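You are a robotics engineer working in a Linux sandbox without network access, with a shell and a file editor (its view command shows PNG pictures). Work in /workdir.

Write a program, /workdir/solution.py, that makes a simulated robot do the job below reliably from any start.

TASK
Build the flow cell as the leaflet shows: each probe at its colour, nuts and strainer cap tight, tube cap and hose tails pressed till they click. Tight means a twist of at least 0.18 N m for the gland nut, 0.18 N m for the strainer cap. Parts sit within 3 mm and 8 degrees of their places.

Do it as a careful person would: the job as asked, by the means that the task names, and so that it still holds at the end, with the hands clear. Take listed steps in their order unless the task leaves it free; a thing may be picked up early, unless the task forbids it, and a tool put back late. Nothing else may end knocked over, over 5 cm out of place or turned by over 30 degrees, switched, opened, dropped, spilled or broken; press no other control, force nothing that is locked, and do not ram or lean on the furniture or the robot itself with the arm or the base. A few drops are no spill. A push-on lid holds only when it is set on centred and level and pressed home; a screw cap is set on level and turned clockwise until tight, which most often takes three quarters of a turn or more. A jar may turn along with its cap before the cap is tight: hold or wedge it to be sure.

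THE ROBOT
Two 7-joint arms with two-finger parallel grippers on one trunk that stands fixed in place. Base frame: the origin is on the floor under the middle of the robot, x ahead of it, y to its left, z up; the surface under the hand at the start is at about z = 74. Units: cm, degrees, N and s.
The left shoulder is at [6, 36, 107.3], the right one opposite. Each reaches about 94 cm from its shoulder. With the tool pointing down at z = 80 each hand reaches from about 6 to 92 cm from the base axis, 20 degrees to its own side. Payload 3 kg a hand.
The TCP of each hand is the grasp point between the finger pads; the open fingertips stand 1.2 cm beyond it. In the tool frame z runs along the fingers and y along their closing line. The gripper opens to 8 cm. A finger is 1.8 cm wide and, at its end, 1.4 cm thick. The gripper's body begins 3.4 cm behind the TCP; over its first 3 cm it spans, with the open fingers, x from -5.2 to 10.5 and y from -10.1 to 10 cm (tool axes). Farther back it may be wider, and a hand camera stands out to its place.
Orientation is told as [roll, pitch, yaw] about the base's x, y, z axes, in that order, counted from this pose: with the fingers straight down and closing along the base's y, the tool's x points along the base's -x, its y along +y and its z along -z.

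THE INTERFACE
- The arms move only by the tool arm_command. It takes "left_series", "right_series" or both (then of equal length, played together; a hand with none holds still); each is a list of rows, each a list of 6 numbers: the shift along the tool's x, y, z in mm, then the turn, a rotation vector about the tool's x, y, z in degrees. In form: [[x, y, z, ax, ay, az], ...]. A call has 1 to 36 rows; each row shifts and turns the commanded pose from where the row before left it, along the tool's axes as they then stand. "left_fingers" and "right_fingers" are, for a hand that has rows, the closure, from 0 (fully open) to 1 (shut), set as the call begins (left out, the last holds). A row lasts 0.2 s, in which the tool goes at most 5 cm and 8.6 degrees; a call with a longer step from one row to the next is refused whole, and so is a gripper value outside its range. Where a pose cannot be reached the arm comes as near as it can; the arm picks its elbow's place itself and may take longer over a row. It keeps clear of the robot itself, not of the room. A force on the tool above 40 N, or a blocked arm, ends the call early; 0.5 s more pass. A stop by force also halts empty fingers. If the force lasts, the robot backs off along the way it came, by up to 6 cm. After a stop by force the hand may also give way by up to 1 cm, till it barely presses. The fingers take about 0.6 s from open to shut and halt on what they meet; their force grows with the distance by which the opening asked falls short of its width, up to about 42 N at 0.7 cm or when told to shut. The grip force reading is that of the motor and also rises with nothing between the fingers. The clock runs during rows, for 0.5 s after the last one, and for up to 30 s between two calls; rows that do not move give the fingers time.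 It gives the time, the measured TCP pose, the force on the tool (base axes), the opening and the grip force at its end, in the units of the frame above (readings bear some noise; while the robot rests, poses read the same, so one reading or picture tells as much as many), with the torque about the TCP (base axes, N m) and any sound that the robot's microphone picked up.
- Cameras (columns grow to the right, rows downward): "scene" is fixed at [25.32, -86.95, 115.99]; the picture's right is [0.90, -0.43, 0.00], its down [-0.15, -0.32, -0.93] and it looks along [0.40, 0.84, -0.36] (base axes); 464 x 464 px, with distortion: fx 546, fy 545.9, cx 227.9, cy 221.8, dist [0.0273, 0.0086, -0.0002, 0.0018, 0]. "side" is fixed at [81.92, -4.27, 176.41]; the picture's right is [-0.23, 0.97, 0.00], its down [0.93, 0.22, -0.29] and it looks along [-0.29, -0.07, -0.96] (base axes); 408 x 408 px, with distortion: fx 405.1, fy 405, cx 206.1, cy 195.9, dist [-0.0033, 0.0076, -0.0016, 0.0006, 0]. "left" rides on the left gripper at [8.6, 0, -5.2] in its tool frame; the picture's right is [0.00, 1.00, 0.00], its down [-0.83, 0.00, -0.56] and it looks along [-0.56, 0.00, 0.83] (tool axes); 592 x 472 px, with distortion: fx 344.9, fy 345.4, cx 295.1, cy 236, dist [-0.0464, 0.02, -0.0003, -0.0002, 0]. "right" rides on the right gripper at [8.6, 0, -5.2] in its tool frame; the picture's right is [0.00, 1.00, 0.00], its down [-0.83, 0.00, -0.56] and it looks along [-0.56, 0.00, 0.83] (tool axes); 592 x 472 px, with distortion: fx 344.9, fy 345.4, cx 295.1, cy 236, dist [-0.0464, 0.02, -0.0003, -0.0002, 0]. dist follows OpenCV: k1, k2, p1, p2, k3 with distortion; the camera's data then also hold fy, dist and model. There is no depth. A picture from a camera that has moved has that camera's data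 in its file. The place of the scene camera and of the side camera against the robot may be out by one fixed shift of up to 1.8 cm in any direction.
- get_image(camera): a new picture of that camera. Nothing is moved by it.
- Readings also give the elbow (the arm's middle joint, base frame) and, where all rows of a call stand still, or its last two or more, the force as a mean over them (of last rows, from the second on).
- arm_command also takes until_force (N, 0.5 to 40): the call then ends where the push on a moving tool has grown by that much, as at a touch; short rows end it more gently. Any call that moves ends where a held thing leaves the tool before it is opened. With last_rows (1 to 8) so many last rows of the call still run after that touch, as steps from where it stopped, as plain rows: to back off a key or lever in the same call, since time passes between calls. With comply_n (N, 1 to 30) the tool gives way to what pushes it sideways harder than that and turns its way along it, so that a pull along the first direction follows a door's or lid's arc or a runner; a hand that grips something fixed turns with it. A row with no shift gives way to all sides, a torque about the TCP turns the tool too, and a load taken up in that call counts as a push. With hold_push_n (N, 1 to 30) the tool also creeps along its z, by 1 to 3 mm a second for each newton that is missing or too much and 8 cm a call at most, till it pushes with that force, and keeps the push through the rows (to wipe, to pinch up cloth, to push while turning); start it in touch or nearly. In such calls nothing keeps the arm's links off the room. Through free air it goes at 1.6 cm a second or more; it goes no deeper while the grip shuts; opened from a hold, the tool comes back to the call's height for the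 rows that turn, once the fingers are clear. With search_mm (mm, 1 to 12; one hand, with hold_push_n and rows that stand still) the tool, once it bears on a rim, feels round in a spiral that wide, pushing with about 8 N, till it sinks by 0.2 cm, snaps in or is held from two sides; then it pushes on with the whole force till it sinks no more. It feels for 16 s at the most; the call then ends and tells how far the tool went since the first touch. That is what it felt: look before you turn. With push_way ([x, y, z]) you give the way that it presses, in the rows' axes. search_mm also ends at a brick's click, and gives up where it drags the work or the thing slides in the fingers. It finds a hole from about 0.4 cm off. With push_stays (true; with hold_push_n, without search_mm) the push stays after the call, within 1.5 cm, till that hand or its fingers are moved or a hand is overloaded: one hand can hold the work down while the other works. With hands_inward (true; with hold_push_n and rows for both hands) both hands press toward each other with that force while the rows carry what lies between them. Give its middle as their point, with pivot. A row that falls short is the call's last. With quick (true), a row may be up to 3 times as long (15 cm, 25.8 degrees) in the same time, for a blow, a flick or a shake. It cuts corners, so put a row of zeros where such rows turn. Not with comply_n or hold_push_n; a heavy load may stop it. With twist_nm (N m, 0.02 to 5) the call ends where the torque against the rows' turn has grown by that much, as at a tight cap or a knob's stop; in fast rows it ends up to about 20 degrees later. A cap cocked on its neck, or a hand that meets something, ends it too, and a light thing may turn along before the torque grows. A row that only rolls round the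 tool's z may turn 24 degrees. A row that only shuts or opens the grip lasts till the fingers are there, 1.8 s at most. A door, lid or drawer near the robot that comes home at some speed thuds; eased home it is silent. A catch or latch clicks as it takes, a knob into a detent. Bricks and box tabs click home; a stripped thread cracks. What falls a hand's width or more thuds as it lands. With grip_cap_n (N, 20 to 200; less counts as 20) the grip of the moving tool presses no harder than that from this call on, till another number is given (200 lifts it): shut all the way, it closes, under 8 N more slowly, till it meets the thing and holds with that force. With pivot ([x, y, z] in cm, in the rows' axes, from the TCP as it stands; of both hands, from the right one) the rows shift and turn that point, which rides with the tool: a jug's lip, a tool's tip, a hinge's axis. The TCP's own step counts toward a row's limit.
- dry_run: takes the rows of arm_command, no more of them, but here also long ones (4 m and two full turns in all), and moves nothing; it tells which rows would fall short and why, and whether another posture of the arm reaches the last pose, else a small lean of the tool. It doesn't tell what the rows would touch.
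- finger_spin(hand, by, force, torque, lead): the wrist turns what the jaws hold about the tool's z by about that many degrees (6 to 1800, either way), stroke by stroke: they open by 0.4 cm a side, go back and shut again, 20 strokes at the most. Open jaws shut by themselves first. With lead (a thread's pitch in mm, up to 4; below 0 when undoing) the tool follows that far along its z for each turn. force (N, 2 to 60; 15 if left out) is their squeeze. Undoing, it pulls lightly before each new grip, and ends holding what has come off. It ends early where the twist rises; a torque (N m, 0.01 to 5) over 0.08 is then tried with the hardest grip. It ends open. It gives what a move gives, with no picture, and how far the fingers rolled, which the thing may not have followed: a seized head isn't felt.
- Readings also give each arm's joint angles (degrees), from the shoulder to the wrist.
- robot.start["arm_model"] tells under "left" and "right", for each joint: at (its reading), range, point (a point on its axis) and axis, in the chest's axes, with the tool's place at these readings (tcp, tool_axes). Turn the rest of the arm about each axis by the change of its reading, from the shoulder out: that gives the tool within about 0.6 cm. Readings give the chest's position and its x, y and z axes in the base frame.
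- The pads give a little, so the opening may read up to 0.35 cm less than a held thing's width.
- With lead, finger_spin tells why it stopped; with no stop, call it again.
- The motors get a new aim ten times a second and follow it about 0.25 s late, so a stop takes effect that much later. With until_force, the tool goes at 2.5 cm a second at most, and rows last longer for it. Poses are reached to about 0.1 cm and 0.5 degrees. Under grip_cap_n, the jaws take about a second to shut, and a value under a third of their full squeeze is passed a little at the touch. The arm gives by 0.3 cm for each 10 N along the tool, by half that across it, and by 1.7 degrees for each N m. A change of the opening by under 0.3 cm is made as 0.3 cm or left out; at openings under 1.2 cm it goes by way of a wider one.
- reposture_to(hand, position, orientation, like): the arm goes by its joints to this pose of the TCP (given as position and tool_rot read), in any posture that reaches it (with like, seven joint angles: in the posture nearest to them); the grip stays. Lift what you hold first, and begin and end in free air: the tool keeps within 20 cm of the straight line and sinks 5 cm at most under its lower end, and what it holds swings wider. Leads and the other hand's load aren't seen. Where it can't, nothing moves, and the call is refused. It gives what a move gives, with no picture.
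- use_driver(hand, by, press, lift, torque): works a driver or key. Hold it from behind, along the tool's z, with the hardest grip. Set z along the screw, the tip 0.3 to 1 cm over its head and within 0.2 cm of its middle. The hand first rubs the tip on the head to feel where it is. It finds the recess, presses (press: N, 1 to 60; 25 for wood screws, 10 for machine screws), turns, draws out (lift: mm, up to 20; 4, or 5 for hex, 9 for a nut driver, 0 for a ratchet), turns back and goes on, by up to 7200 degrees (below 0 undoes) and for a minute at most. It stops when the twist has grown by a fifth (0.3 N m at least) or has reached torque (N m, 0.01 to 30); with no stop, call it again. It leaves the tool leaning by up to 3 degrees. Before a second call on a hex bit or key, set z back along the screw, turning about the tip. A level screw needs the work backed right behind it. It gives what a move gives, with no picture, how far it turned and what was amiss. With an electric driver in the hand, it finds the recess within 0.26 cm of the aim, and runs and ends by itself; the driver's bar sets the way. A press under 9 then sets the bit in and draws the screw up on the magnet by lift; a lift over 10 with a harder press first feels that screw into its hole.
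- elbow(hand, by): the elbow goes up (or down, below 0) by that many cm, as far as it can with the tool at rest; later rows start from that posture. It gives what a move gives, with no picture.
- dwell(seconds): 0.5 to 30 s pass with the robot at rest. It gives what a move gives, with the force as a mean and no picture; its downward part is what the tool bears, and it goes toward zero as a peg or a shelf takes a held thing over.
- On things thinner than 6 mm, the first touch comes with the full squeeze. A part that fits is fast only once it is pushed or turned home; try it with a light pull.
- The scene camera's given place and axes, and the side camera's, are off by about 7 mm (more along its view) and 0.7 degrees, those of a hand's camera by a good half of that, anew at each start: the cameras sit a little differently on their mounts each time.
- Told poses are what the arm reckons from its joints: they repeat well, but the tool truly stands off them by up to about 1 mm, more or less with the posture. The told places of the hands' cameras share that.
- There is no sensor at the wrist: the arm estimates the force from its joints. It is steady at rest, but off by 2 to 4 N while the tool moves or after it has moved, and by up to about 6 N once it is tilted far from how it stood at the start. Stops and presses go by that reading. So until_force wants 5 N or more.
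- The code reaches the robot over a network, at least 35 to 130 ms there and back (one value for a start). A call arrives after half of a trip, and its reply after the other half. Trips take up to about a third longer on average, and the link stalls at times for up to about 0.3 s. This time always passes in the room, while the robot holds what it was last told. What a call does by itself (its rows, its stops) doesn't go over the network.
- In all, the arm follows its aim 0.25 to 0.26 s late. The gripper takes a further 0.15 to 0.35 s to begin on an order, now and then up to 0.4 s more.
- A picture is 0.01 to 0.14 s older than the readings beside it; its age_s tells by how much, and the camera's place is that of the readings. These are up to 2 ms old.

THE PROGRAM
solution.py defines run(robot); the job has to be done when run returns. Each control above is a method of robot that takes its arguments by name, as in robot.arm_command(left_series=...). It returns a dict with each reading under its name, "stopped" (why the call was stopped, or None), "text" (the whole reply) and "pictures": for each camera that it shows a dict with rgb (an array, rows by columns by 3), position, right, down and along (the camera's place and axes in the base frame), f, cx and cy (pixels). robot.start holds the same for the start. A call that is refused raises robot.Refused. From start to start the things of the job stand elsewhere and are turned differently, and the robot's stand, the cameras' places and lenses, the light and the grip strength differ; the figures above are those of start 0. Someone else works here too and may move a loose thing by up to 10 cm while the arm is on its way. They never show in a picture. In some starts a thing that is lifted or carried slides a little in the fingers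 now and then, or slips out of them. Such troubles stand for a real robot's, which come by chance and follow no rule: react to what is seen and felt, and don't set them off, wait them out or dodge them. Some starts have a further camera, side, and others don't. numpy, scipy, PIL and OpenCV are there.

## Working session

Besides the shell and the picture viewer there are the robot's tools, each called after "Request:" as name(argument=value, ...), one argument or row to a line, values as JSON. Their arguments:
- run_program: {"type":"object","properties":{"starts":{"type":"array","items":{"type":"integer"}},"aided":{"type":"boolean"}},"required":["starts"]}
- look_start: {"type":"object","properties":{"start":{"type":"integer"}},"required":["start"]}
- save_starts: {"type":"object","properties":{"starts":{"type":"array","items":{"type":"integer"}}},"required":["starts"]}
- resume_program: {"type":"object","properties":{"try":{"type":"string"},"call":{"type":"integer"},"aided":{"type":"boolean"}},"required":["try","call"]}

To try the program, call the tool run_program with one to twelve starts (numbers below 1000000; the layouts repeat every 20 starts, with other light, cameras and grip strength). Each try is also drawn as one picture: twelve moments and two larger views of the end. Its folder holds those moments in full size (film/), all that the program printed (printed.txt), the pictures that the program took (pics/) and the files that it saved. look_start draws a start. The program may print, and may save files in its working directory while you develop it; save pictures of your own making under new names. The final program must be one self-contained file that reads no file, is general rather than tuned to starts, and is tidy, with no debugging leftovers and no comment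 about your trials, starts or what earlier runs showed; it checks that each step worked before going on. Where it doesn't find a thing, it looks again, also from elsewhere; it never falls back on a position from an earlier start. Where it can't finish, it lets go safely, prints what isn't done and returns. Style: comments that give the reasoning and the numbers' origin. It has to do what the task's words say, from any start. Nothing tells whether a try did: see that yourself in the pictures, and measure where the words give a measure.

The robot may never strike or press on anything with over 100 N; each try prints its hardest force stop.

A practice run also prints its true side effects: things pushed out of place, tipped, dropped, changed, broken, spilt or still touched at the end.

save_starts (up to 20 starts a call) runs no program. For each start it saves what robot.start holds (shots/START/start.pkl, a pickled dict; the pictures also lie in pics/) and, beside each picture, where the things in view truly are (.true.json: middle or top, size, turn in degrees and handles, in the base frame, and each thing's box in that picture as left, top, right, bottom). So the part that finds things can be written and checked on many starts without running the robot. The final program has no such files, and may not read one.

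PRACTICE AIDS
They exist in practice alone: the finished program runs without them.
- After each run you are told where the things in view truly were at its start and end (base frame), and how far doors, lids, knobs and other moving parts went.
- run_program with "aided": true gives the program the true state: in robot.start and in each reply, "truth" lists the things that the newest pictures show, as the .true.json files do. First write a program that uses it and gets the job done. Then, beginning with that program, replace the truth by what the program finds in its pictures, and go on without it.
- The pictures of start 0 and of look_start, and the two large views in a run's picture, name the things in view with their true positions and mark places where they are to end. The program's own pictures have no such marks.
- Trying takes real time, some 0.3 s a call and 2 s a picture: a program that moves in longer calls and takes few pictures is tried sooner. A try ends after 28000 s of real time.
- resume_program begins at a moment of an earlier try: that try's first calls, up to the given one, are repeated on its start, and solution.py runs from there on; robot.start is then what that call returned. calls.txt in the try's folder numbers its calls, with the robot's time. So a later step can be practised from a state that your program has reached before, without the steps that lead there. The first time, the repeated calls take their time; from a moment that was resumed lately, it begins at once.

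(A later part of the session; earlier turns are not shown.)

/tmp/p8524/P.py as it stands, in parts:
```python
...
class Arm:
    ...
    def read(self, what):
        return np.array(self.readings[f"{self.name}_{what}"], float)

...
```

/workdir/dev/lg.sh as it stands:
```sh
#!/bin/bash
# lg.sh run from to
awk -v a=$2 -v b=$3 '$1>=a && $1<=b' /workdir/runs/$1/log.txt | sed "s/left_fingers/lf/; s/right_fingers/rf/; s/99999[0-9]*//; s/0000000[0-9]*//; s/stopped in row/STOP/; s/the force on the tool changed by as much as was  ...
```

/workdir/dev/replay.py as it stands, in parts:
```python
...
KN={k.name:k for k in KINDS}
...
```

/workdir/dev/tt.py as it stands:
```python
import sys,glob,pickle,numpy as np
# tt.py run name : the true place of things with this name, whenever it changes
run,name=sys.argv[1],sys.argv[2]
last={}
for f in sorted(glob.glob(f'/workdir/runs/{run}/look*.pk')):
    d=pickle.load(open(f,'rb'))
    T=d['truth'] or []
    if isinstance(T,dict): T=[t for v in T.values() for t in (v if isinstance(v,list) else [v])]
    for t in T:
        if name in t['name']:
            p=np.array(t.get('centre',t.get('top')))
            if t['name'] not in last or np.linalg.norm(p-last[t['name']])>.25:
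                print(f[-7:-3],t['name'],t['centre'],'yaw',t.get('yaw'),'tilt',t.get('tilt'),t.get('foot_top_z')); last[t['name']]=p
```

Request:
run_program(
  starts=[241,243,244,246,247,250,252,258],
  aided=true,
)

```text
start 241: the program ran to its end; ended at 1544 s after 907 calls; force stops 0; side effects: none; picture: runs/022_start241/film.png
truly, at the start (base frame, cm): flow cell block middle [65.9, 3.2, 76.9], turned 79.0 degrees; probe seal middle [49.3, 45.8, 74.8], turned 51.0 degrees; acidity probe middle [69.0, 33.0, 78.9], turned -87.0 degrees; probe seal middle [53.4, 37.6, 75.3], turned -151.0 degrees; oxygen probe middle [69.4, 26.0, 78.9], turned -87.0 degrees; probe seal middle [56.2, 25.4, 75.3], turned -87.0 degrees; conductivity probe middle [68.7, 40.0, 78.9], turned -87.0 degrees; strainer screen middle [72.1, -31.6, 77.2], turned 103.0 degrees; sight tube middle [70.5, -26.7, 79.3], turned -86.0 degrees; meter float middle [62.4, -35.7, 75.4], turned -178.0 degrees; gland nut middle [59.1, 41.4, 75.8], turned 98.0 degrees; gland nut middle [62.4, 32.7, 75.8], turned -87.0 degrees; gland nut middle [61.0, 25.0, 75.8], turned 77.0 degrees; strainer cap middle [60.7, -19.6, 76.1], turned 167.0 degrees; tube cap middle [60.1, -27.5, 75.2], turned -174.0 degrees; hose tail middle [55.3, -16.8, 75.5], turned -133.0 degrees
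truly, at the end (base frame, cm): flow cell block middle [65.9, 3.2, 76.9], turned 79.0 degrees; probe seal middle [66.0, 9.3, 79.9], turned -10.0 degrees; acidity probe middle [63.8, -2.5, 80.9], turned -172.0 degrees; probe seal middle [63.7, -2.5, 79.9], turned 168.0 degrees; oxygen probe middle [64.9, 3.4, 80.9], turned -150.0 degrees; probe seal middle [64.9, 3.4, 79.9], turned -161.0 degrees; conductivity probe middle [66.1, 9.3, 80.9], turned -119.0 degrees; strainer screen middle [62.7, -8.5, 78.5], turned -153.0 degrees; sight tube middle [67.2, 15.2, 80.6], turned -61.0 degrees; meter float middle [67.1, 15.2, 79.3], turned -147.0 degrees; gland nut middle [63.8, -2.5, 80.6], turned 53.0 degrees; gland nut middle [64.9, 3.4, 80.6], turned -155.0 degrees; gland nut middle [66.0, 9.3, 80.6], turned -160.0 degrees; strainer cap middle [62.7, -8.4, 80.5], turned 174.0 degrees; tube cap middle [67.2, 15.2, 85.2], turned -9.0 degrees; hose tail middle [72.1, 14.2, 78.2], turned -122.0 degrees
 probe port 2: the seal slipped out of the left hand
## SEAT the seal at probe port 3 t 275
## DROP seal transit [53.5  5.6 81.6] t 320
At the seal at probe port 3: the seal slipped out of the left hand
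## FORCED DRAG top seal [49.8  2.  74.8] -> [47.8  2.  74.8]
## SEAT the blue probe at probe port 1 t 376
## DROP blue probe transit [65.6 28.2 86.7] t 390
At the blue probe at probe port 1: the blue probe slipped out of the left hand
## FORCED DRAG behind blue probe [65.2 26.1 75.6] -> [66.6 27.4 75.6]
## DROP blue probe transit [64.9 18.5 92.2] t 462
At the blue probe at probe port 1: the blue probe slipped out of the left hand
## SEAT the yellow probe at probe port 2 t 580
## DROP yellow probe transit [65.1  3.4 90.3] t 602
At the yellow probe at probe port 2: the yellow probe slipped out of the left hand
At the yellow probe at probe port 2: it is not to be seen in its place
## SEAT the red probe at probe port 3 t 722
## DROP red probe lift [68.7 40.  84. ] t 734
At the red probe at probe port 3: the red probe slid in the left hand
## SEAT the nut at probe port 1 t 750
## DROP nut transit [59.2 13.9 82.6] t 765
At the nut at probe port 1: the nut slipped out of the left hand
## SEAT the nut at probe port 2 t 805
## SEAT the nut at probe port 3 t 832
## DROP nut transit [61.6 13.5 87.2] t 848
At the nut at probe port 3: the nut slipped out of the left hand
## SEAT the screen at the strainer port t 894
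## DROP screen transit [ 67.9 -21.   86.3] t 918
At the screen at the strainer port: the screen slipped out of the right hand
At the screen at the strainer port: the screen is no longer where it was
## SEAT the strainer cap at the strainer port t 1046
## SEAT the sight tube at the sight port t 1068
## SEAT the float at the sight port t 1104
## DROP float transit [ 57.8 -22.   82. ] t 1121
At the float at the sight port: the float slipped out of the right hand
## SEAT the tube cap at the sight port t 1242
## DROP tube cap transit [64.8 15.6 89.7] t 1264
At the tube cap at the sight port: the tube cap slipped out of the right hand
At the tube cap at the sight port: it is not to be seen in its place
At the tube cap at the sight port: the tube cap cannot be taken from this side
At the tube cap at the sight port: there is no room to take the tube cap
At the tube cap at the sight port: the tube cap is no longer where it was
## SEAT the hose tail at the in port t 1393
## SEAT the hose tail at the out port t 1460
The flow cell is built.
sim 1544s calls 907 cpu 263s

start 243: the program ran to its end; ended at 1925 s after 1045 calls; force stops 0; side effects: none; picture: runs/022_start243/film.png
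truly, at the start (base frame, cm): flow cell block middle [70.0, -6.0, 76.9], turned -89.0 degrees; probe seal middle [68.7, 22.4, 75.3], turned -117.0 degrees; acidity probe middle [73.1, 23.0, 78.9], turned -90.0 degrees; probe seal middle [57.4, 36.2, 74.8], turned 26.0 degrees; oxygen probe middle [73.1, 16.0, 78.9], turned -90.0 degrees; probe seal middle [72.9, 36.4, 74.8], turned 141.0 degrees; conductivity probe middle [73.1, 30.0, 78.9], turned -90.0 degrees; strainer screen middle [74.7, -43.6, 77.2], turned -14.0 degrees; sight tube middle [75.0, -36.6, 79.3], turned -88.0 degrees; meter float middle [65.3, -31.0, 75.4], turned 23.0 degrees; gland nut middle [67.9, 31.4, 75.8], turned 73.0 degrees; gland nut middle [62.3, 25.2, 75.8], turned -19.0 degrees; gland nut middle [67.2, 14.5, 75.8], turned 144.0 degrees; strainer cap middle [71.7, -30.5, 76.1], turned 145.0 degrees; tube cap middle [68.6, -40.4, 75.2], turned -88.0 degrees; hose tail middle [61.4, -27.1, 75.4], turned 177.0 degrees
truly, at the end (base frame, cm): flow cell block middle [69.9, -6.0, 76.9], turned -88.0 degrees; probe seal middle [70.9, -6.0, 79.9], turned -64.0 degrees; acidity probe middle [70.7, 0.0, 80.9], turned -104.0 degrees; oxygen probe middle [70.9, -6.0, 80.9], turned -113.0 degrees; probe seal middle [70.7, 0.0, 79.9], turned -174.0 degrees; conductivity probe middle [71.1, -12.0, 80.9], turned -74.0 degrees; strainer screen middle [70.5, 6.0, 78.5], turned -15.0 degrees; sight tube middle [71.3, -18.0, 80.6], turned -81.0 degrees; meter float middle [71.3, -18.1, 79.3], turned 66.0 degrees; gland nut middle [70.9, -6.0, 80.6], turned -174.0 degrees; gland nut middle [71.1, -12.0, 80.6], turned -151.0 degrees; gland nut middle [70.7, 0.0, 80.6], turned 136.0 degrees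; strainer cap middle [70.5, 6.0, 80.5], turned -101.0 degrees; tube cap middle [71.3, -18.0, 85.2], turned -77.0 degrees; hose tail middle [65.5, 5.8, 78.2], turned -41.0 degrees; hose tail middle [66.3, -18.1, 78.2], turned 17.0 degrees
ipped out of the left hand
## FORCED DRAG behind seal [61.2 10.  74.9] -> [61.2  8.  74.9]
## SEAT the blue probe at probe port 1 t 621
## DROP blue probe lift [73.1 22.9 84. ] t 636
At the blue probe at probe port 1: the blue probe slid in the left hand
## SEAT the yellow probe at probe port 2 t 654
## SEAT the red probe at probe port 3 t 680
## DROP red probe lift [73.  30.  85.5] t 693
At the red probe at probe port 3: the red probe slipped out of the left hand
## SEAT the nut at probe port 1 t 736
## DROP nut transit [61.6  6.5 82.4] t 753
At the nut at probe port 1: the nut slipped out of the left hand
## FORCED DRAG behind nut [60.2  5.8 75.6] -> [58.5  4.8 75.6]
## SEAT the nut at probe port 2 t 831
## DROP nut transit [64.6 -6.6 90.3] t 851
At the nut at probe port 2: the nut slipped out of the left hand
## SEAT the nut at probe port 3 t 937
## DROP nut transit [ 64.7 -12.5  90.9] t 987
At the nut at probe port 3: the nut slipped out of the left hand
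## DROP nut transit [60.5 -2.1 97. ] t 1042
At the nut at probe port 3: the nut slipped out of the left hand
## SEAT the screen at the strainer port t 1116
## DROP screen transit [67.7  5.8 87.8] t 1137
At the screen at the strainer port: the screen slipped out of the right hand
## SEAT the strainer cap at the strainer port t 1222
## DROP strainer cap lift [ 71.7 -30.5  80.4] t 1234
At the strainer cap at the strainer port: the strainer cap slipped out of the right hand
## SEAT the sight tube at the sight port t 1280
## SEAT the float at the sight port t 1307
## DROP float transit [ 69.8 -21.3  89.9] t 1322
At the float at the sight port: the float slipped out of the right hand
## DROP float descent [48.3  0.9 77.9] t 1538
At the float at the sight port: the float slipped out of the right hand
## SEAT the tube cap at the sight port t 1578
## DROP tube cap lift [ 68.5 -40.5  78.7] t 1590
At the tube cap at the sight port: the tube cap slipped out of the right hand
## FORCED DRAG top tube cap [ 68.8 -40.5  75.3] -> [ 69.8 -42.3  75.3]
## SEAT the hose tail at the in port t 1656
## DROP hose tail transit [ 65.  -27.   87.6] t 1676
At the hose tail at the in port: the hose tail slipped out of the right hand
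## FORCED DRAG behind hose tail [ 64.  -24.8  75.4] -> [ 63.  -23.1  75.4]
## SEAT the hose tail at the out port t 1778
## DROP hose tail transit [ 61.3 -10.1  92.4] t 1832
At the hose tail at the out port: the hose tail slipped out of the left hand
The flow cell is built.
sim 1925s calls 1045 cpu 370s

start 244: the program ran to its end; ended at 1367 s after 863 calls; force stops 0; side effects: none; picture: runs/022_start244/film.png
truly, at the start (base frame, cm): flow cell block middle [66.2, -6.0, 76.9], turned -89.0 degrees; probe seal middle [54.7, 10.1, 74.8], turned 148.0 degrees; acidity probe middle [73.1, 23.0, 78.9], turned -90.0 degrees; probe seal middle [75.0, 8.3, 74.8], turned 171.0 degrees; oxygen probe middle [73.1, 16.0, 78.9], turned -90.0 degrees; probe seal middle [74.0, 26.3, 75.3], turned -172.0 degrees; conductivity probe middle [73.1, 30.0, 78.9], turned -90.0 degrees; strainer screen middle [60.4, -47.0, 77.2], turned -140.0 degrees; sight tube middle [70.8, -38.7, 79.3], turned -95.0 degrees; meter float middle [57.6, -32.3, 75.4], turned -163.0 degrees; gland nut middle [66.5, 30.0, 75.8], turned -90.0 degrees; gland nut middle [66.5, 23.0, 75.8], turned -90.0 degrees; gland nut middle [65.2, 13.2, 75.8], turned -113.0 degrees; strainer cap middle [62.3, -31.3, 76.1], turned -177.0 degrees; tube cap middle [66.0, -39.0, 75.2], turned -82.0 degrees; hose tail middle [56.7, -23.9, 74.9], turned 176.0 degrees
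truly, at the end (base frame, cm): flow cell block middle [66.2, -5.9, 76.9], turned -89.0 degrees; probe seal middle [67.1, 0.1, 79.9], turned 68.0 degrees; acidity probe middle [67.1, 0.1, 80.9], turned 95.0 degrees; probe seal middle [67.3, -11.9, 79.9], turned -109.0 degrees; oxygen probe middle [67.1, -5.9, 80.9], turned -90.0 degrees; probe seal middle [67.1, -5.9, 79.9], turned 123.0 degrees; conductivity probe middle [67.3, -11.9, 80.9], turned 159.0 degrees; strainer screen middle [67.0, 6.1, 78.5], turned 90.0 degrees; sight tube middle [67.5, -18.0, 80.6], turned -79.0 degrees; meter float middle [67.5, -18.0, 79.3], turned 152.0 degrees; gland nut middle [67.2, -5.9, 80.6], turned -128.0 degrees; gland nut middle [67.1, 0.1, 80.6], turned -105.0 degrees; gland nut middle [67.3, -11.9, 80.6], turned 48.0 degrees; strainer cap middle [67.0, 6.1, 80.5], turned -103.0 degrees; tube cap middle [67.5, -18.0, 85.2], turned 62.0 degrees; hose tail middle [62.0, 6.0, 78.2], turned -88.0 degrees
9
At the seal at probe port 2: the seal slipped out of the left hand
At the seal at probe port 2: the seal slipped out of the left hand
## SEAT the seal at probe port 3 t 276
At the seal at probe port 3: the seal cannot be taken from this side
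## DROP yellow probe descent [ 48.  -12.1  83.1] t 315
At the seal at probe port 3: the yellow probe slid in the left hand
## FORCED DRAG top seal [75.   8.2 74.9] -> [76.   6.5 74.9]
## SEAT the blue probe at probe port 1 t 385
## DROP blue probe transit [55.6  0.1 88.8] t 400
At the blue probe at probe port 1: the blue probe slipped out of the left hand
## SEAT the yellow probe at probe port 2 t 468
## DROP yellow probe lift [ 47.4 -12.   83.5] t 480
At the yellow probe at probe port 2: the yellow probe slid in the right hand
## SEAT the red probe at probe port 3 t 495
## DROP red probe transit [64.1 18.7 86.7] t 514
At the red probe at probe port 3: the red probe slipped out of the left hand
## FORCED DRAG top red probe [57.5 20.9 75.6] -> [59.5 20.9 75.6]
## DROP red probe transit [59.6 10.7 90.5] t 573
At the red probe at probe port 3: the red probe slipped out of the left hand
## SEAT the nut at probe port 1 t 645
## SEAT the nut at probe port 2 t 669
## DROP nut transit [60.  11.4 82.4] t 684
At the nut at probe port 2: the nut slipped out of the left hand
## SEAT the nut at probe port 3 t 735
## DROP nut lift [61.1 14.6 80.6] t 752
At the nut at probe port 3: the nut slipped out of the left hand
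## SEAT the screen at the strainer port t 845
## DROP screen transit [ 58.4 -10.4  85. ] t 865
At the screen at the strainer port: the screen slipped out of the right hand
## SEAT the strainer cap at the strainer port t 933
## DROP strainer cap transit [ 60.2 -27.   83.1] t 952
At the strainer cap at the strainer port: the strainer cap slipped out of the right hand
## SEAT the sight tube at the sight port t 994
## SEAT the float at the sight port t 1048
## SEAT the tube cap at the sight port t 1070
## DROP tube cap transit [ 67.2 -21.5  89.6] t 1086
At the tube cap at the sight port: the tube cap slipped out of the right hand
## DROP tube cap transit [ 57.6 -10.2  83.3] t 1147
At the tube cap at the sight port: the tube cap slipped out of the left hand
## SEAT the hose tail at the in port t 1196
## SEAT the hose tail at the out port t 1249
## DROP hose tail lift [ 57.5 -41.2  78.9] t 1273
At the hose tail at the out port: the hose tail slipped out of the right hand
The flow cell is built.
sim 1367s calls 863 cpu 220s

start 246: the program ran to its end; ended at 1209 s after 748 calls; force stops 0; side effects: none; picture: runs/022_start246/film.png
truly, at the start (base frame, cm): flow cell block middle [70.4, 3.0, 76.9], turned -90.0 degrees; probe seal middle [61.7, 23.7, 75.3], turned 124.0 degrees; acidity probe middle [73.1, 33.0, 78.9], turned -90.0 degrees; probe seal middle [59.5, 46.4, 74.8], turned 20.0 degrees; oxygen probe middle [73.1, 26.0, 78.9], turned -90.0 degrees; probe seal middle [61.9, 19.5, 74.8], turned -88.0 degrees; conductivity probe middle [73.1, 40.0, 78.9], turned -90.0 degrees; strainer screen middle [57.4, -16.4, 77.2], turned -46.0 degrees; sight tube middle [73.1, -27.0, 79.3], turned -90.0 degrees; meter float middle [73.2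, -33.2, 75.4], turned 161.0 degrees; gland nut middle [66.5, 40.0, 75.8], turned -90.0 degrees; gland nut middle [68.8, 33.0, 75.8], turned -94.0 degrees; gland nut middle [66.5, 26.0, 75.8], turned -90.0 degrees; strainer cap middle [70.7, -20.4, 76.1], turned -105.0 degrees; tube cap middle [65.9, -27.0, 75.2], turned 84.0 degrees; hose tail middle [59.9, -20.0, 76.7], turned -90.0 degrees
truly, at the end (base frame, cm): flow cell block middle [70.4, 3.0, 76.9], turned -90.0 degrees; probe seal middle [71.3, 3.0, 79.9], turned 172.0 degrees; acidity probe middle [71.3, 9.1, 80.9], turned -112.0 degrees; probe seal middle [71.4, -3.0, 79.9], turned 2.0 degrees; oxygen probe middle [71.3, 3.0, 80.9], turned -56.0 degrees; conductivity probe middle [71.4, -3.0, 80.9], turned 103.0 degrees; sight tube middle [71.4, -9.0, 80.6], turned -41.0 degrees; meter float middle [71.3, -9.0, 79.3], turned 175.0 degrees; gland nut middle [71.3, 9.1, 80.6], turned -120.0 degrees; gland nut middle [71.4, 3.0, 80.6], turned -153.0 degrees; gland nut middle [71.4, -3.0, 80.6], turned 166.0 degrees; strainer cap middle [71.3, 15.0, 80.5], turned -134.0 degrees; tube cap middle [71.4, -9.0, 85.2], turned 130.0 degrees; hose tail middle [66.3, 15.0, 78.2], turned -64.0 degrees; hose tail middle [66.4, -9.0, 78.2], turned 13.0 degrees; probe tray middle [66.5, 33.0, 75.3], turned -90.0 degrees
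## SEAT the seal at probe port 1 t 79
## DROP seal transit [61.7 16.4 81.8] t 124
At the seal at probe port 1: the seal slipped out of the left hand
## SEAT the seal at probe port 2 t 167
## DROP seal transit [60.4 30.7 81.6] t 184
At the seal at probe port 2: the seal slipped out of the left hand
## SEAT the seal at probe port 3 t 227
## SEAT the blue probe at probe port 1 t 258
## SEAT the yellow probe at probe port 2 t 285
## DROP yellow probe transit [67.5 22.9 86.7] t 297
At the yellow probe at probe port 2: the yellow probe slipped out of the left hand
## DROP yellow probe lift [65.3 21.9 80.5] t 326
At the yellow probe at probe port 2: the yellow probe slipped out of the left hand
## SEAT the red probe at probe port 3 t 409
## DROP red probe transit [68.  -2.9 90.2] t 428
At the red probe at probe port 3: the red probe slipped out of the left hand
## FORCED DRAG behind red probe [ 59.1 -11.2  75.1] -> [58.5 -8.6 75.1]
## SEAT the nut at probe port 1 t 528
## DROP nut transit [69.5 15.9 89.8] t 551
At the nut at probe port 1: the nut slipped out of the left hand
## SEAT the nut at probe port 2 t 592
## DROP nut lift [68.8 33.  79.6] t 603
At the nut at probe port 2: the nut slipped out of the left hand
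## SEAT the nut at probe port 3 t 646
At the nut at probe port 3: the nut is no longer where it was
## DROP nut transit [65.1 -2.9 96.6] t 716
At the nut at probe port 3: the nut slipped out of the right hand
At the nut at probe port 3: the nut is no longer where it was
## SEAT the screen at the strainer port t 810
## SEAT the strainer cap at the strainer port t 845
## SEAT the sight tube at the sight port t 874
## DROP sight tube transit [ 68.6 -21.5  88. ] t 893
At the sight tube at the sight port: the sight tube slipped out of the right hand
## SEAT the float at the sight port t 929
## SEAT the tube cap at the sight port t 956
## DROP tube cap lift [ 65.2 -27.3  78.9] t 970
At the tube cap at the sight port: the tube cap slipped out of the right hand
## FORCED DRAG behind tube cap [ 65.9 -26.9  75.3] -> [ 65.9 -22.9  75.3]
At the tube cap at the sight port: the tube cap is no longer where it was
## SEAT the hose tail at the in port t 1059
## SEAT the hose tail at the out port t 1094
## DROP hose tail lift [ 52.6 -31.9  79.5] t 1119
At the hose tail at the out port: the hose tail slipped out of the right hand
The flow cell is built.
sim 1209s calls 748 cpu 168s

start 247: the program ran to its end; ended at 1198 s after 725 calls; force stops 0; side effects: none; picture: runs/022_start247/film.png
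truly, at the start (base frame, cm): flow cell block middle [59.9, 6.8, 76.9], turned 170.0 degrees; probe seal middle [50.1, 25.6, 75.3], turned 158.0 degrees; acidity probe middle [66.3, 32.4, 78.9], turned -94.0 degrees; probe seal middle [73.3, 39.0, 74.8], turned 41.0 degrees; oxygen probe middle [65.8, 25.4, 78.9], turned -94.0 degrees; probe seal middle [55.6, 34.7, 75.3], turned -36.0 degrees; conductivity probe middle [66.9, 39.4, 78.9], turned -94.0 degrees; strainer screen middle [54.0, -26.4, 77.2], turned 103.0 degrees; sight tube middle [69.8, -24.0, 79.3], turned -94.0 degrees; meter float middle [63.8, -14.0, 75.4], turned -168.0 degrees; gland nut middle [60.3, 39.9, 75.8], turned -94.0 degrees; gland nut middle [59.7, 32.9, 75.8], turned -94.0 degrees; gland nut middle [60.7, 24.6, 75.8], turned 12.0 degrees; strainer cap middle [68.3, -18.7, 76.1], turned -52.0 degrees; tube cap middle [60.8, -26.4, 75.2], turned 179.0 degrees; hose tail middle [49.0, -16.0, 74.9], turned 164.0 degrees
truly, at the end (base frame, cm): flow cell block middle [59.9, 6.8, 76.9], turned 170.0 degrees; probe seal middle [65.7, 4.8, 79.9], turned 144.0 degrees; acidity probe middle [65.7, 4.8, 80.9], turned -160.0 degrees; probe seal middle [53.9, 6.8, 79.9], turned 146.0 degrees; oxygen probe middle [59.8, 5.9, 80.9], turned -110.0 degrees; probe seal middle [59.7, 5.9, 79.9], turned -59.0 degrees; conductivity probe middle [53.9, 6.8, 80.9], turned -125.0 degrees; strainer screen middle [71.5, 3.8, 78.5], turned 127.0 degrees; sight tube middle [47.9, 7.8, 80.6], turned -65.0 degrees; meter float middle [47.9, 7.8, 79.3], turned -151.0 degrees; gland nut middle [53.8, 6.8, 80.6], turned -130.0 degrees; gland nut middle [59.7, 5.8, 80.6], turned -119.0 degrees; gland nut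 middle [65.7, 4.8, 80.6], turned -47.0 degrees; strainer cap middle [71.6, 3.8, 80.5], turned 171.0 degrees; tube cap middle [47.9, 7.8, 85.2], turned -121.0 degrees; hose tail middle [48.8, 12.8, 78.2], turned -180.0 degrees
## SEAT the seal at probe port 1 t 75
## SEAT the seal at probe port 2 t 128
## SEAT the seal at probe port 3 t 157
## SEAT the blue probe at probe port 1 t 185
## DROP blue probe lift [66.2 32.4 84.1] t 196
At the blue probe at probe port 1: the blue probe slid in the left hand
At the blue probe at probe port 1: the blue probe slipped out of the left hand
At the blue probe at probe port 1: it is not to be seen in its place
## SEAT the yellow probe at probe port 2 t 319
## SEAT the red probe at probe port 3 t 350
## SEAT the nut at probe port 1 t 378
## DROP nut lift [60.3 39.9 79.6] t 390
At the nut at probe port 1: the nut slipped out of the left hand
## SEAT the nut at probe port 2 t 433
## SEAT the nut at probe port 3 t 460
## DROP nut lift [60.2 39.8 79.6] t 472
At the nut at probe port 3: the nut slipped out of the left hand
## DROP nut transit [58.2 28.9 86. ] t 504
At the nut at probe port 3: the nut slipped out of the left hand
## FORCED DRAG top nut [59.  32.2 75.8] -> [58.  33.9 75.8]
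## SEAT the screen at the strainer port t 570
## DROP screen transit [ 61.8 -12.9  86.1] t 588
At the screen at the strainer port: the screen slipped out of the left hand
## SEAT the strainer cap at the strainer port t 631
## DROP strainer cap transit [70.6 -2.6 86.4] t 656
At the strainer cap at the strainer port: the strainer cap slipped out of the right hand
## SEAT the sight tube at the sight port t 727
## SEAT the float at the sight port t 750
At the float at the sight port: it is not to be seen in its place
the float at the sight port was felt to go in and is nowhere else, but no picture confirms it.
## SEAT the tube cap at the sight port t 934
## SEAT the hose tail at the in port t 963
## DROP hose tail lift [ 56.6 -23.1  80.8] t 986
At the hose tail at the in port: the hose tail slipped out of the left hand
## SEAT the hose tail at the out port t 1046
At the hose tail at the out port: the hose tail slipped out of the left hand
## DROP hose tail transit [59.7 -3.9 95.6] t 1109
At the hose tail at the out port: the hose tail slipped out of the right hand
The flow cell is built.
sim 1198s calls 725 cpu 155s

start 250: the program ran to its end; ended at 1256 s after 814 calls; force stops 1, the hardest at 40 N; side effects: none; picture: runs/022_start250/film.png
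truly, at the start (base frame, cm): flow cell block middle [59.0, 8.5, 76.9], turned 25.0 degrees; probe seal middle [55.1, 42.3, 75.3], turned 11.0 degrees; acidity probe middle [67.9, 36.9, 78.9], turned -90.0 degrees; probe seal middle [52.6, 35.2, 75.3], turned -2.0 degrees; oxygen probe middle [67.8, 29.9, 78.9], turned -90.0 degrees; probe seal middle [55.8, 47.3, 75.3], turned -14.0 degrees; conductivity probe middle [67.9, 43.9, 78.9], turned -90.0 degrees; strainer screen middle [72.2, -28.3, 76.7], turned -65.0 degrees; sight tube middle [65.5, -17.9, 79.3], turned -90.0 degrees; meter float middle [65.5, -23.0, 75.4], turned 76.0 degrees; gland nut middle [63.9, 41.1, 75.8], turned -91.0 degrees; gland nut middle [57.0, 37.8, 75.8], turned -148.0 degrees; gland nut middle [62.8, 28.4, 75.8], turned 89.0 degrees; strainer cap middle [59.3, -9.8, 76.1], turned -48.0 degrees; tube cap middle [56.9, -27.6, 75.2], turned -24.0 degrees; hose tail middle [52.2, -11.0, 76.7], turned -90.0 degrees
truly, at the end (base frame, cm): flow cell block middle [59.0, 8.5, 76.9], turned 25.0 degrees; probe seal middle [58.6, 9.4, 79.9], turned -18.0 degrees; acidity probe middle [53.1, 6.8, 80.9], turned -143.0 degrees; oxygen probe middle [58.5, 9.4, 80.9], turned 65.0 degrees; probe seal middle [64.0, 12.0, 79.9], turned -91.0 degrees; conductivity probe middle [64.0, 12.0, 80.9], turned -121.0 degrees; strainer screen middle [47.7, 4.3, 78.5], turned 157.0 degrees; sight tube middle [69.4, 14.6, 80.6], turned -75.0 degrees; meter float middle [69.5, 14.6, 79.3], turned 62.0 degrees; gland nut middle [64.0, 12.0, 80.6], turned -158.0 degrees; gland nut middle [58.6, 9.4, 80.6], turned 143.0 degrees; gland nut middle [53.1, 6.8, 80.6], turned 68.0 degrees; strainer cap middle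 [47.7, 4.2, 80.5], turned -55.0 degrees; tube cap middle [69.4, 14.6, 85.2], turned -2.0 degrees; hose tail middle [71.5, 10.0, 78.2], turned 62.0 degrees; hose tail middle [49.9, -0.3, 78.2], turned 74.0 degrees
seal at probe port 3: the seal slipped out of the left hand
## SEAT the blue probe at probe port 1 t 193
At the blue probe at probe port 1: the blue probe slipped out of the left hand
## DROP blue probe lift [67.7 37.  84.1] t 227
At the blue probe at probe port 1: the blue probe slid in the left hand
## SEAT the yellow probe at probe port 2 t 243
## DROP yellow probe lift [67.7 30.  85.4] t 254
At the yellow probe at probe port 2: the yellow probe slipped out of the left hand
## DROP yellow probe transit [58.4  9.4 90.3] t 284
At the yellow probe at probe port 2: the yellow probe slipped out of the left hand
At the yellow probe at probe port 2: it is not to be seen in its place
## FORCED DRAG behind yellow probe [56.6 -2.2 75.2] -> [58.3 -2.7 75.2]
At the yellow probe at probe port 2: the yellow probe slipped out of the left hand
## DROP yellow probe lift [49.1 13.2 80.5] t 420
At the yellow probe at probe port 2: the yellow probe slipped out of the right hand
## SEAT the red probe at probe port 3 t 494
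## SEAT the nut at probe port 1 t 523
## DROP nut transit [53.5 25.8 82.3] t 537
At the nut at probe port 1: the nut slipped out of the left hand
## SEAT the nut at probe port 2 t 576
## DROP nut lift [63.8 41.2 79.7] t 589
At the nut at probe port 2: the nut slipped out of the left hand
## SEAT the nut at probe port 3 t 633
## SEAT the screen at the strainer port t 661
## DROP screen lift [ 72.1 -28.2  81.8] t 679
At the screen at the strainer port: the screen slipped out of the right hand
## SEAT the strainer cap at the strainer port t 751
## DROP strainer cap transit [53.3 -2.8 85.6] t 767
At the strainer cap at the strainer port: the strainer cap slipped out of the left hand
## SEAT the sight tube at the sight port t 833
## SEAT the float at the sight port t 860
## SEAT the tube cap at the sight port t 886
## DROP tube cap transit [ 61.4 -12.3  85.1] t 904
At the tube cap at the sight port: the tube cap slipped out of the right hand
## SEAT the hose tail at the in port t 980
## DROP hose tail transit [50.5 -3.9 83.5] t 993
At the hose tail at the in port: the hose tail slipped out of the left hand
## FORCED DRAG top hose tail [51.1 -4.7 75.1] -> [52.9 -3.7 75.1]
## SEAT the hose tail at the out port t 1093
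## DROP hose tail transit [56.7 -2.1 94.3] t 1116
At the hose tail at the out port: the hose tail slipped out of the right hand
## FORCED DRAG behind hose tail [58.5  1.4 76. ] -> [59.  -0.2 76. ]
The flow cell is built.
sim 1256s calls 814 cpu 160s

start 252: the program ran to its end; ended at 1457 s after 911 calls; force stops 0; side effects: none; picture: runs/022_start252/film.png
truly, at the start (base frame, cm): flow cell block middle [67.7, -6.8, 76.9], turned -93.0 degrees; probe seal middle [73.1, 20.9, 74.8], turned -116.0 degrees; acidity probe middle [68.1, 23.0, 78.9], turned -90.0 degrees; probe seal middle [50.1, 32.6, 74.8], turned -98.0 degrees; oxygen probe middle [68.1, 16.0, 78.9], turned -90.0 degrees; probe seal middle [73.3, 12.8, 74.8], turned -126.0 degrees; conductivity probe middle [68.1, 30.0, 78.9], turned -90.0 degrees; strainer screen middle [66.6, -32.4, 77.2], turned 27.0 degrees; sight tube middle [67.6, -36.5, 79.3], turned -94.0 degrees; meter float middle [55.7, -46.5, 75.4], turned -165.0 degrees; gland nut middle [64.1, 27.8, 75.8], turned 2.0 degrees; gland nut middle [61.5, 23.0, 75.8], turned -90.0 degrees; gland nut middle [57.8, 15.4, 75.8], turned -15.0 degrees; strainer cap middle [58.8, -32.5, 76.1], turned -95.0 degrees; tube cap middle [65.6, -42.6, 75.2], turned 130.0 degrees; hose tail middle [49.6, -29.0, 74.9], turned 176.0 degrees
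truly, at the end (base frame, cm): flow cell block middle [67.7, -6.7, 76.9], turned -93.0 degrees; probe seal middle [68.7, -6.8, 79.9], turned 88.0 degrees; acidity probe middle [69.0, -0.8, 80.9], turned -105.0 degrees; probe seal middle [69.0, -0.8, 79.9], turned -82.0 degrees; oxygen probe middle [68.7, -6.8, 80.9], turned -93.0 degrees; probe seal middle [68.4, -12.8, 79.9], turned 73.0 degrees; conductivity probe middle [68.4, -12.8, 80.9], turned -8.0 degrees; strainer screen middle [69.4, 5.2, 78.5], turned 76.0 degrees; sight tube middle [68.2, -18.8, 80.6], turned -40.0 degrees; meter float middle [68.1, -18.8, 79.3], turned -134.0 degrees; gland nut middle [68.4, -12.8, 80.6], turned 42.0 degrees; gland nut middle [68.7, -6.8, 80.6], turned -105.0 degrees; gland nut middle [69.0, -0.8, 80.6], turned 0.0 degrees; strainer cap middle [69.3, 5.2, 80.5], turned -53.0 degrees; tube cap middle [68.1, -18.8, 85.2], turned -117.0 degrees; hose tail middle [63.1, -18.5, 78.2], turned 31.0 degrees
 blue probe at probe port 1 t 314
## DROP blue probe lift [68.  23.1 84.1] t 330
At the blue probe at probe port 1: the blue probe slid in the left hand
## SEAT the yellow probe at probe port 2 t 350
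## DROP yellow probe transit [62.8 12.2 86.7] t 363
At the yellow probe at probe port 2: the yellow probe slipped out of the left hand
## DROP yellow probe transit [55.9  9.7 89.4] t 396
At the yellow probe at probe port 2: the yellow probe slipped out of the left hand
## SEAT the red probe at probe port 3 t 464
## DROP red probe transit [ 65.2 -12.7  90.4] t 489
At the red probe at probe port 3: the red probe slipped out of the left hand
## FORCED DRAG top red probe [ 58.9 -15.4  75.6] -> [ 56.9 -15.4  75.6]
## SEAT the nut at probe port 1 t 593
## DROP nut lift [57.9 15.5 79.6] t 605
At the nut at probe port 1: the nut slipped out of the right hand
## SEAT the nut at probe port 2 t 651
## SEAT the nut at probe port 3 t 678
## SEAT the screen at the strainer port t 715
## DROP screen transit [ 60.4 -25.   85.2] t 737
At the screen at the strainer port: the screen slipped out of the right hand
## SEAT the strainer cap at the strainer port t 782
## DROP strainer cap transit [ 59.4 -12.2  83.1] t 799
At the strainer cap at the strainer port: the strainer cap slipped out of the right hand
## DROP strainer cap transit [58.7  2.9 85.5] t 857
At the strainer cap at the strainer port: the strainer cap slipped out of the right hand
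## SEAT the sight tube at the sight port t 892
## DROP sight tube lift [ 67.6 -36.5  85.4] t 904
At the sight tube at the sight port: the sight tube slipped out of the right hand
## SEAT the float at the sight port t 940
## SEAT the tube cap at the sight port t 965
## DROP tube cap lift [ 65.6 -42.5  78.6] t 976
At the tube cap at the sight port: the tube cap slipped out of the right hand
## DROP tube cap transit [ 66.3 -35.6  84.8] t 1006
At the tube cap at the sight port: the tube cap slipped out of the right hand
## FORCED DRAG top tube cap [ 53.2 -26.   75.2] -> [ 55.2 -26.   75.2]
## SEAT the hose tail at the in port t 1185
## DROP hose tail lift [ 54.2 -38.6  78.4] t 1201
At the hose tail at the in port: the hose tail slipped out of the right hand
## SEAT the hose tail at the out port t 1276
## DROP hose tail transit [56.1 -0.3 94.6] t 1338
At the hose tail at the out port: the hose tail slipped out of the right hand
## FORCED DRAG top hose tail [58.9  9.7 75.1] -> [57.9  7.9 75.1]
The flow cell is built.
sim 1457s calls 911 cpu 189s

start 258: the program ran to its end; ended at 1048 s after 670 calls; force stops 0; side effects: none; picture: runs/022_start258/film.png
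truly, at the start (base frame, cm): flow cell block middle [69.5, -7.9, 76.9], turned -90.0 degrees; probe seal middle [65.5, 9.9, 74.8], turned -99.0 degrees; acidity probe middle [73.1, 23.0, 78.9], turned -90.0 degrees; probe seal middle [65.5, 36.1, 74.8], turned -164.0 degrees; oxygen probe middle [73.1, 16.0, 78.9], turned -90.0 degrees; probe seal middle [57.9, 33.4, 75.3], turned -180.0 degrees; conductivity probe middle [73.1, 30.0, 78.9], turned -90.0 degrees; strainer screen middle [74.5, -46.5, 77.2], turned 39.0 degrees; sight tube middle [73.8, -36.4, 79.3], turned -81.0 degrees; meter float middle [71.2, -30.5, 75.4], turned 137.0 degrees; gland nut middle [68.2, 28.7, 75.8], turned 63.0 degrees; gland nut middle [66.5, 23.0, 75.8], turned -90.0 degrees; gland nut middle [66.5, 16.0, 75.8], turned -90.0 degrees; strainer cap middle [66.6, -32.9, 76.1], turned -81.0 degrees; tube cap middle [69.5, -43.3, 75.2], turned 128.0 degrees; hose tail middle [61.8, -27.0, 75.5], turned -69.0 degrees
truly, at the end (base frame, cm): flow cell block middle [69.5, -7.9, 76.9], turned -90.0 degrees; probe seal middle [70.6, -7.9, 79.9], turned -146.0 degrees; acidity probe middle [70.5, -1.9, 80.9], turned -66.0 degrees; probe seal middle [70.5, -1.8, 79.9], turned -120.0 degrees; oxygen probe middle [70.5, -7.9, 80.9], turned -110.0 degrees; probe seal middle [70.5, -13.9, 79.9], turned 120.0 degrees; conductivity probe middle [70.5, -13.9, 80.9], turned -107.0 degrees; strainer screen middle [70.5, 4.1, 78.5], turned 130.0 degrees; sight tube middle [70.5, -19.9, 80.6], turned -78.0 degrees; meter float middle [70.5, -19.8, 79.3], turned 131.0 degrees; gland nut middle [70.5, -7.9, 80.6], turned 48.0 degrees; gland nut middle [70.6, -13.9, 80.6], turned -121.0 degrees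; gland nut middle [70.5, -1.9, 80.6], turned -97.0 degrees; strainer cap middle [70.5, 4.1, 80.5], turned -15.0 degrees; tube cap middle [70.5, -19.9, 85.2], turned 144.0 degrees; hose tail middle [65.5, 4.1, 78.2], turned -29.0 degrees
## SEAT the seal at probe port 1 t 74
## DROP seal transit [69.   2.  84.1] t 121
At the seal at probe port 1: the seal slipped out of the left hand
## FORCED DRAG behind seal [66.1  8.4 75. ] -> [68.1  8.4 75. ]
## SEAT the seal at probe port 2 t 204
## SEAT the seal at probe port 3 t 236
## DROP seal transit [ 60.9 -10.1  81.8] t 254
At the seal at probe port 3: the seal slipped out of the left hand
## SEAT the blue probe at probe port 1 t 327
## DROP blue probe lift [73.2 22.7 85.5] t 344
At the blue probe at probe port 1: the blue probe slipped out of the left hand
## SEAT the yellow probe at probe port 2 t 383
## SEAT the red probe at probe port 3 t 408
## DROP red probe lift [73.2 29.6 84.1] t 420
At the red probe at probe port 3: the red probe slid in the left hand
## SEAT the nut at probe port 1 t 438
## SEAT the nut at probe port 2 t 461
## SEAT the nut at probe port 3 t 490
## DROP nut lift [66.7 22.7 79.8] t 502
At the nut at probe port 3: the nut slipped out of the left hand
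## FORCED DRAG behind nut [66.5 22.9 75.8] -> [64.5 19.5 75.8]
## SEAT the screen at the strainer port t 572
## DROP screen lift [ 74.5 -46.6  82.2] t 588
At the screen at the strainer port: the screen slipped out of the right hand
## SEAT the strainer cap at the strainer port t 630
## DROP strainer cap transit [ 64.3 -29.6  83.1] t 644
At the strainer cap at the strainer port: the strainer cap slipped out of the right hand
## SEAT the sight tube at the sight port t 684
## DROP sight tube transit [ 71.2 -23.2  89.8] t 700
At the sight tube at the sight port: the sight tube slipped out of the right hand
## SEAT the float at the sight port t 740
## SEAT the tube cap at the sight port t 763
## SEAT the hose tail at the in port t 791
## DROP hose tail lift [ 58.5 -37.9  78.6] t 807
At the hose tail at the in port: the hose tail slipped out of the right hand
## SEAT the hose tail at the out port t 892
## DROP hose tail transit [60.6 -8.1 96.4] t 922
At the hose tail at the out port: the hose tail slipped out of the right hand
## FORCED DRAG top hose tail [53.9  7.9 74.8] -> [52.9  6.1 74.8]
The flow cell is built.
sim 1048s calls 670 cpu 161s
```

```bash
cd /workdir
python3 dev/tt.py 022_start246 screen | tail -4 | cut -c1-200
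grep -n "inspect the float" runs/022_start247/log.txt; n=$(grep "inspect the float" runs/022_start247/log.txt | head -1 | awk '{print $1}'); dev/lg.sh 022_start247 $((n-6)) $((n+9)) 170
cat > dev/t74.py <<'E'
from replay import *
import re
for f in sorted(glob.glob('/workdir/runs/022_*/log.txt')):
    L=open(f).read().split('\n')
    for i,l in enumerate(L):
        if '>> drag' in l:
            forced=next((x for x in L[i-2:i] if 'FORCED' in x),'real')
            m=re.findall(r'<([a-z ]+) \[([^\]]*)\] ax\[([^\]]*)\]',forced)
            nxt=next((x for x in L[i:] if '= find_parts <' in x or '= relocate' in x and m and m[0][0] in x),'')
            lows=[x.split()[-1] for x in L[i:i+12] if '= lower' in x]
            mid=lambda t:np.array(t[1].split(),float)+KN[t[0]].length/2*np.array(t[2].split(),float)
            g=re.findall(r'<([a-z ]+) \[([^\]]*)\] ax\[([^\]]*)\]',nxt)
            print(f.split('/')[3][-3:],l[:4],forced.split('DRAG')[-1].split('<')[0],*( [m[0][0],'hope',(mid(m[1])-mid(m[0])).round(1),'got',(mid(g[0])-mid(m[0])).round(1),g[0][0]] if m and g else ['real',nxt[:90]]),lows)
E
python3 dev/t74.py
```

```text
0494 strainer screen [57.3, -16.4, 82.4] yaw -46.0 tilt 0 [79.6, 85.1]
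0498 strainer screen [71.2, 15.1, 84.7] yaw 82.0 tilt 1 [81.9, 87.4]
0500 strainer screen [71.3, 15.0, 82.6] yaw 82.0 tilt 1 [79.9, 85.3]
0504 strainer screen [71.4, 15.0, 78.5] yaw 81.0 tilt 0 [75.8, 81.2]
793: 474  770.8 >> inspect the float at the sight port
 468 764.3 r 9 [47.91 7.94 89.87] [-0.1 0.2 60.2] F [-0.8 1.5 -0.1] T -0.1 g 1.0 19.1 
 469 764.3 look right [47.88 7.97 89.96]
 469 764.3 = refit_held <float [ 0. -0. 2.06] ax[ 0.01 -0. -1. ] sh0.76>
 469 764.3 = refit_block [59.94 6.84 0. ] fit[0. 0.02 0.08] sh0.84
 469 764.3 >> check_mate the float at the sight port
 470 766.2 r 3 {uf: 12} [47.96 7.83 87.85] [-0.1 0.2 60.2] F [ 1.8 0.6 -0.4] T 0.0 g 1.0 19.5 
 471 766.2 look right [47.93 7.86 87.93]
 471 766.2 = refit_held <float [-0. -0. 2.06] ax[ 0.01 -0. -1. ] sh0.78>
 471 766.2 = refit_block [59.95 6.87 0. ] fit[-0. -0.03 0. ] sh0.81
 472 768.2 r 6 {uf: 8} [47.95 7.84 86.61] [-0.1 0.6 59.7] F [0.7 1.2 0. ] T -0.01 g 1.0 19.4 
 472 768.2 = lower 0.00
 473 769.4 r 1 {rf: 0.7125} [47.95 7.83 86.6 ] [ 0.4 0.7 59.7] F [-0.5 1.5 -1. ] T -0.04 g 2.3 0.1 
 474 770.8 r 4 [48. 7.82 91.62] [ 0.4 0.7 59.7] F [ 0.4 -0.4 0. ] T -0.01 g 2.3 0.1 
 474 770.8 >> inspect the float at the sight port
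 475 773.5 r 10 [52.95 7.86 89.51] [-0.2 28.9 -0.3] F [ 0.4 0.1 -0.9] T 0.08 g 2.3 0.1 
 476 773.5 look right [52.93 7.89 89.59]
 476 773.5 = refit_block [59.89 6.78 0. ] fit[ 0.06 0.02 -0.38] sh0.96
 476 773.5 = find_in_port None
 477 776.8 r 13 [47.94 12.98 89.44] [ 0. 28.6 90. ] F [ 0.2 0.6 -1.3] T -0.11 g 2.3 0.2 
 478 776.8 look right [47.91 13.01 89.52]
 478 776.8 = refit_block [59.91 6.81 0. ] fit[-0.02 -0.03 0.03] sh0.90
 478 776.8 = find_in_port None
 478 776.8 !! inspect it is not to be seen in its place
 478 776.8 >> review [47.79 7.94 79.3 ]
 479 777.9 r 1 [47.92 12.96 89.87] [ 0.1 28.7 90. ] F [1.7 1.1 0.1] T -0.24 g 2.3 0.1 
 480 781.3 r 14 [47.21 7.92 94.88] [-0.2 12. 0. ] F [ 0.4 -0.7 -2.5] T -0.02 g 2.3 0.1 
 481 781.3 look right [47.18 7.95 94.96]
 482 784.4 r 12 [47.67 7.33 94.79] [ 0.3 12. 75.1] F [ 1.5 1.4 -1.1] T -0.1 g 2.3 0.1 
 483 784.4 look right [47.65 7.36 94.87]
241  190  top  seal hope [-2.  0.  0.] got [-0.   0.1  0. ] seal ['0.50', '0.00']
241  240  behind  blue probe hope [1.4 1.2 0. ] got [-0.2  0.1 -0. ] blue probe ['0.00', '0.00']
241  278 real real  290  521.6   = find_parts <blue probe [37.74  9.85 75.13] ax[ 0.8  -0.59  0.  ] sh0.45> ['0.35', '0.00']
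243   77  behind  seal hope [-1.7 -1.   0. ] got [ 6.7 15.   0.4] seal ['0.47', '0.00']
243  228  behind  seal hope [ 0. -2.  0.] got [-0.7 -0.3 -0. ] seal ['0.44', '0.00']
243  400  behind  nut hope [-1.7 -1.   0. ] got [7.  8.7 0.1] nut ['0.51', '0.00']
243  725 real real  737 1367.6   = find_parts <float [ 72.57 -24.21  74.65] ax[0.93 0.36 0.01] sh0.73> ['0.31', '0.00']
243  737 real real  749 1404.3   = find_parts <float [ 71.14 -23.89  74.71] ax[0.89 0.45 0.01] sh0.74> ['0.40', '0.00']
243  749 real real  761 1441.5   = find_parts <float [ 71.11 -23.8   74.71] ax[0.89 0.45 0.01] sh0.71> ['0.38', '0.00']
243  761 real real  773 1475.0   = find_parts <float [ 68.61 -24.63  74.76] ax[ 0.72  0.69 -0.01] sh0.72> ['0.00', '0.00']
243  773 real real  785 1510.1   = find_parts <float [ 66.24 -23.41  74.64] ax[ 0.59  0.8  -0.  ] sh0.72> ['0.41', '0.00']
243  845  top  tube cap hope [ 1.  -1.7  0. ] got [ 1.  -1.4  0. ] tube cap ['0.61', '0.00']
243  903  behind  hose tail hope [-1.   1.7  0. ] got [-2.8 -2.4  0.1] hose tail ['0.45', '0.00']
244  183  top  seal hope [ 1.  -1.7  0. ] got [ 0.3 -1.7 -0. ] seal ['0.46', '0.00']
244  315  top  red probe hope [2. 0. 0.] got [ 0.9  0.1 -0.1] red probe ['0.41', '0.00']
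246  275  behind  red probe hope [-0.7  2.5  0. ] got [ 0.2  0.8 -0.1] red probe ['0.00', '0.00']
246  603  behind  tube cap hope [0. 4. 0.] got [0.2 3.2 0. ] tube cap ['0.00', '0.00']
247  309  top  nut hope [-1.   1.7  0. ] got [-0.3  0.6 -0. ] nut ['0.50', '0.00']
250  201  behind  yellow probe hope [ 1.7 -0.5  0. ] got [ 0.   0.  -0.1] yellow probe ['0.43', '0.00']
250  656  top  hose tail hope [1.7 1.  0. ] got [  3.9 -13.2   0.3] hose tail ['0.62', '0.00']
250  737  behind  hose tail hope [ 0.6 -1.6  0. ] got [-1.8  1.2  0.3] hose tail ['0.00', '0.00']
252  304  top  red probe hope [-2.  0.  0.] got [-0.1 -0.   0.1] red probe ['0.65', '0.00']
252  647  top  tube cap hope [2. 0. 0.] got [-0.  -0.4  0. ] tube cap ['0.59', '0.00']
252  847  top  hose tail hope [-1.  -1.7  0. ] got [ 0.  -0.2  0. ] hose tail ['0.70', '0.00']
258   64  behind  seal hope [2. 0. 0.] got [-0.7  1.6 -0. ] seal ['0.43', '0.00']
258  322  behind  nut hope [-2.  -3.5  0. ] got [-0.4 -3.1  0. ] nut ['0.00', '0.00']
258  606  top  hose tail hope [-1.  -1.7  0. ] got [-0.2 -0.6  0.2] hose tail ['0.70', '0.00']
```

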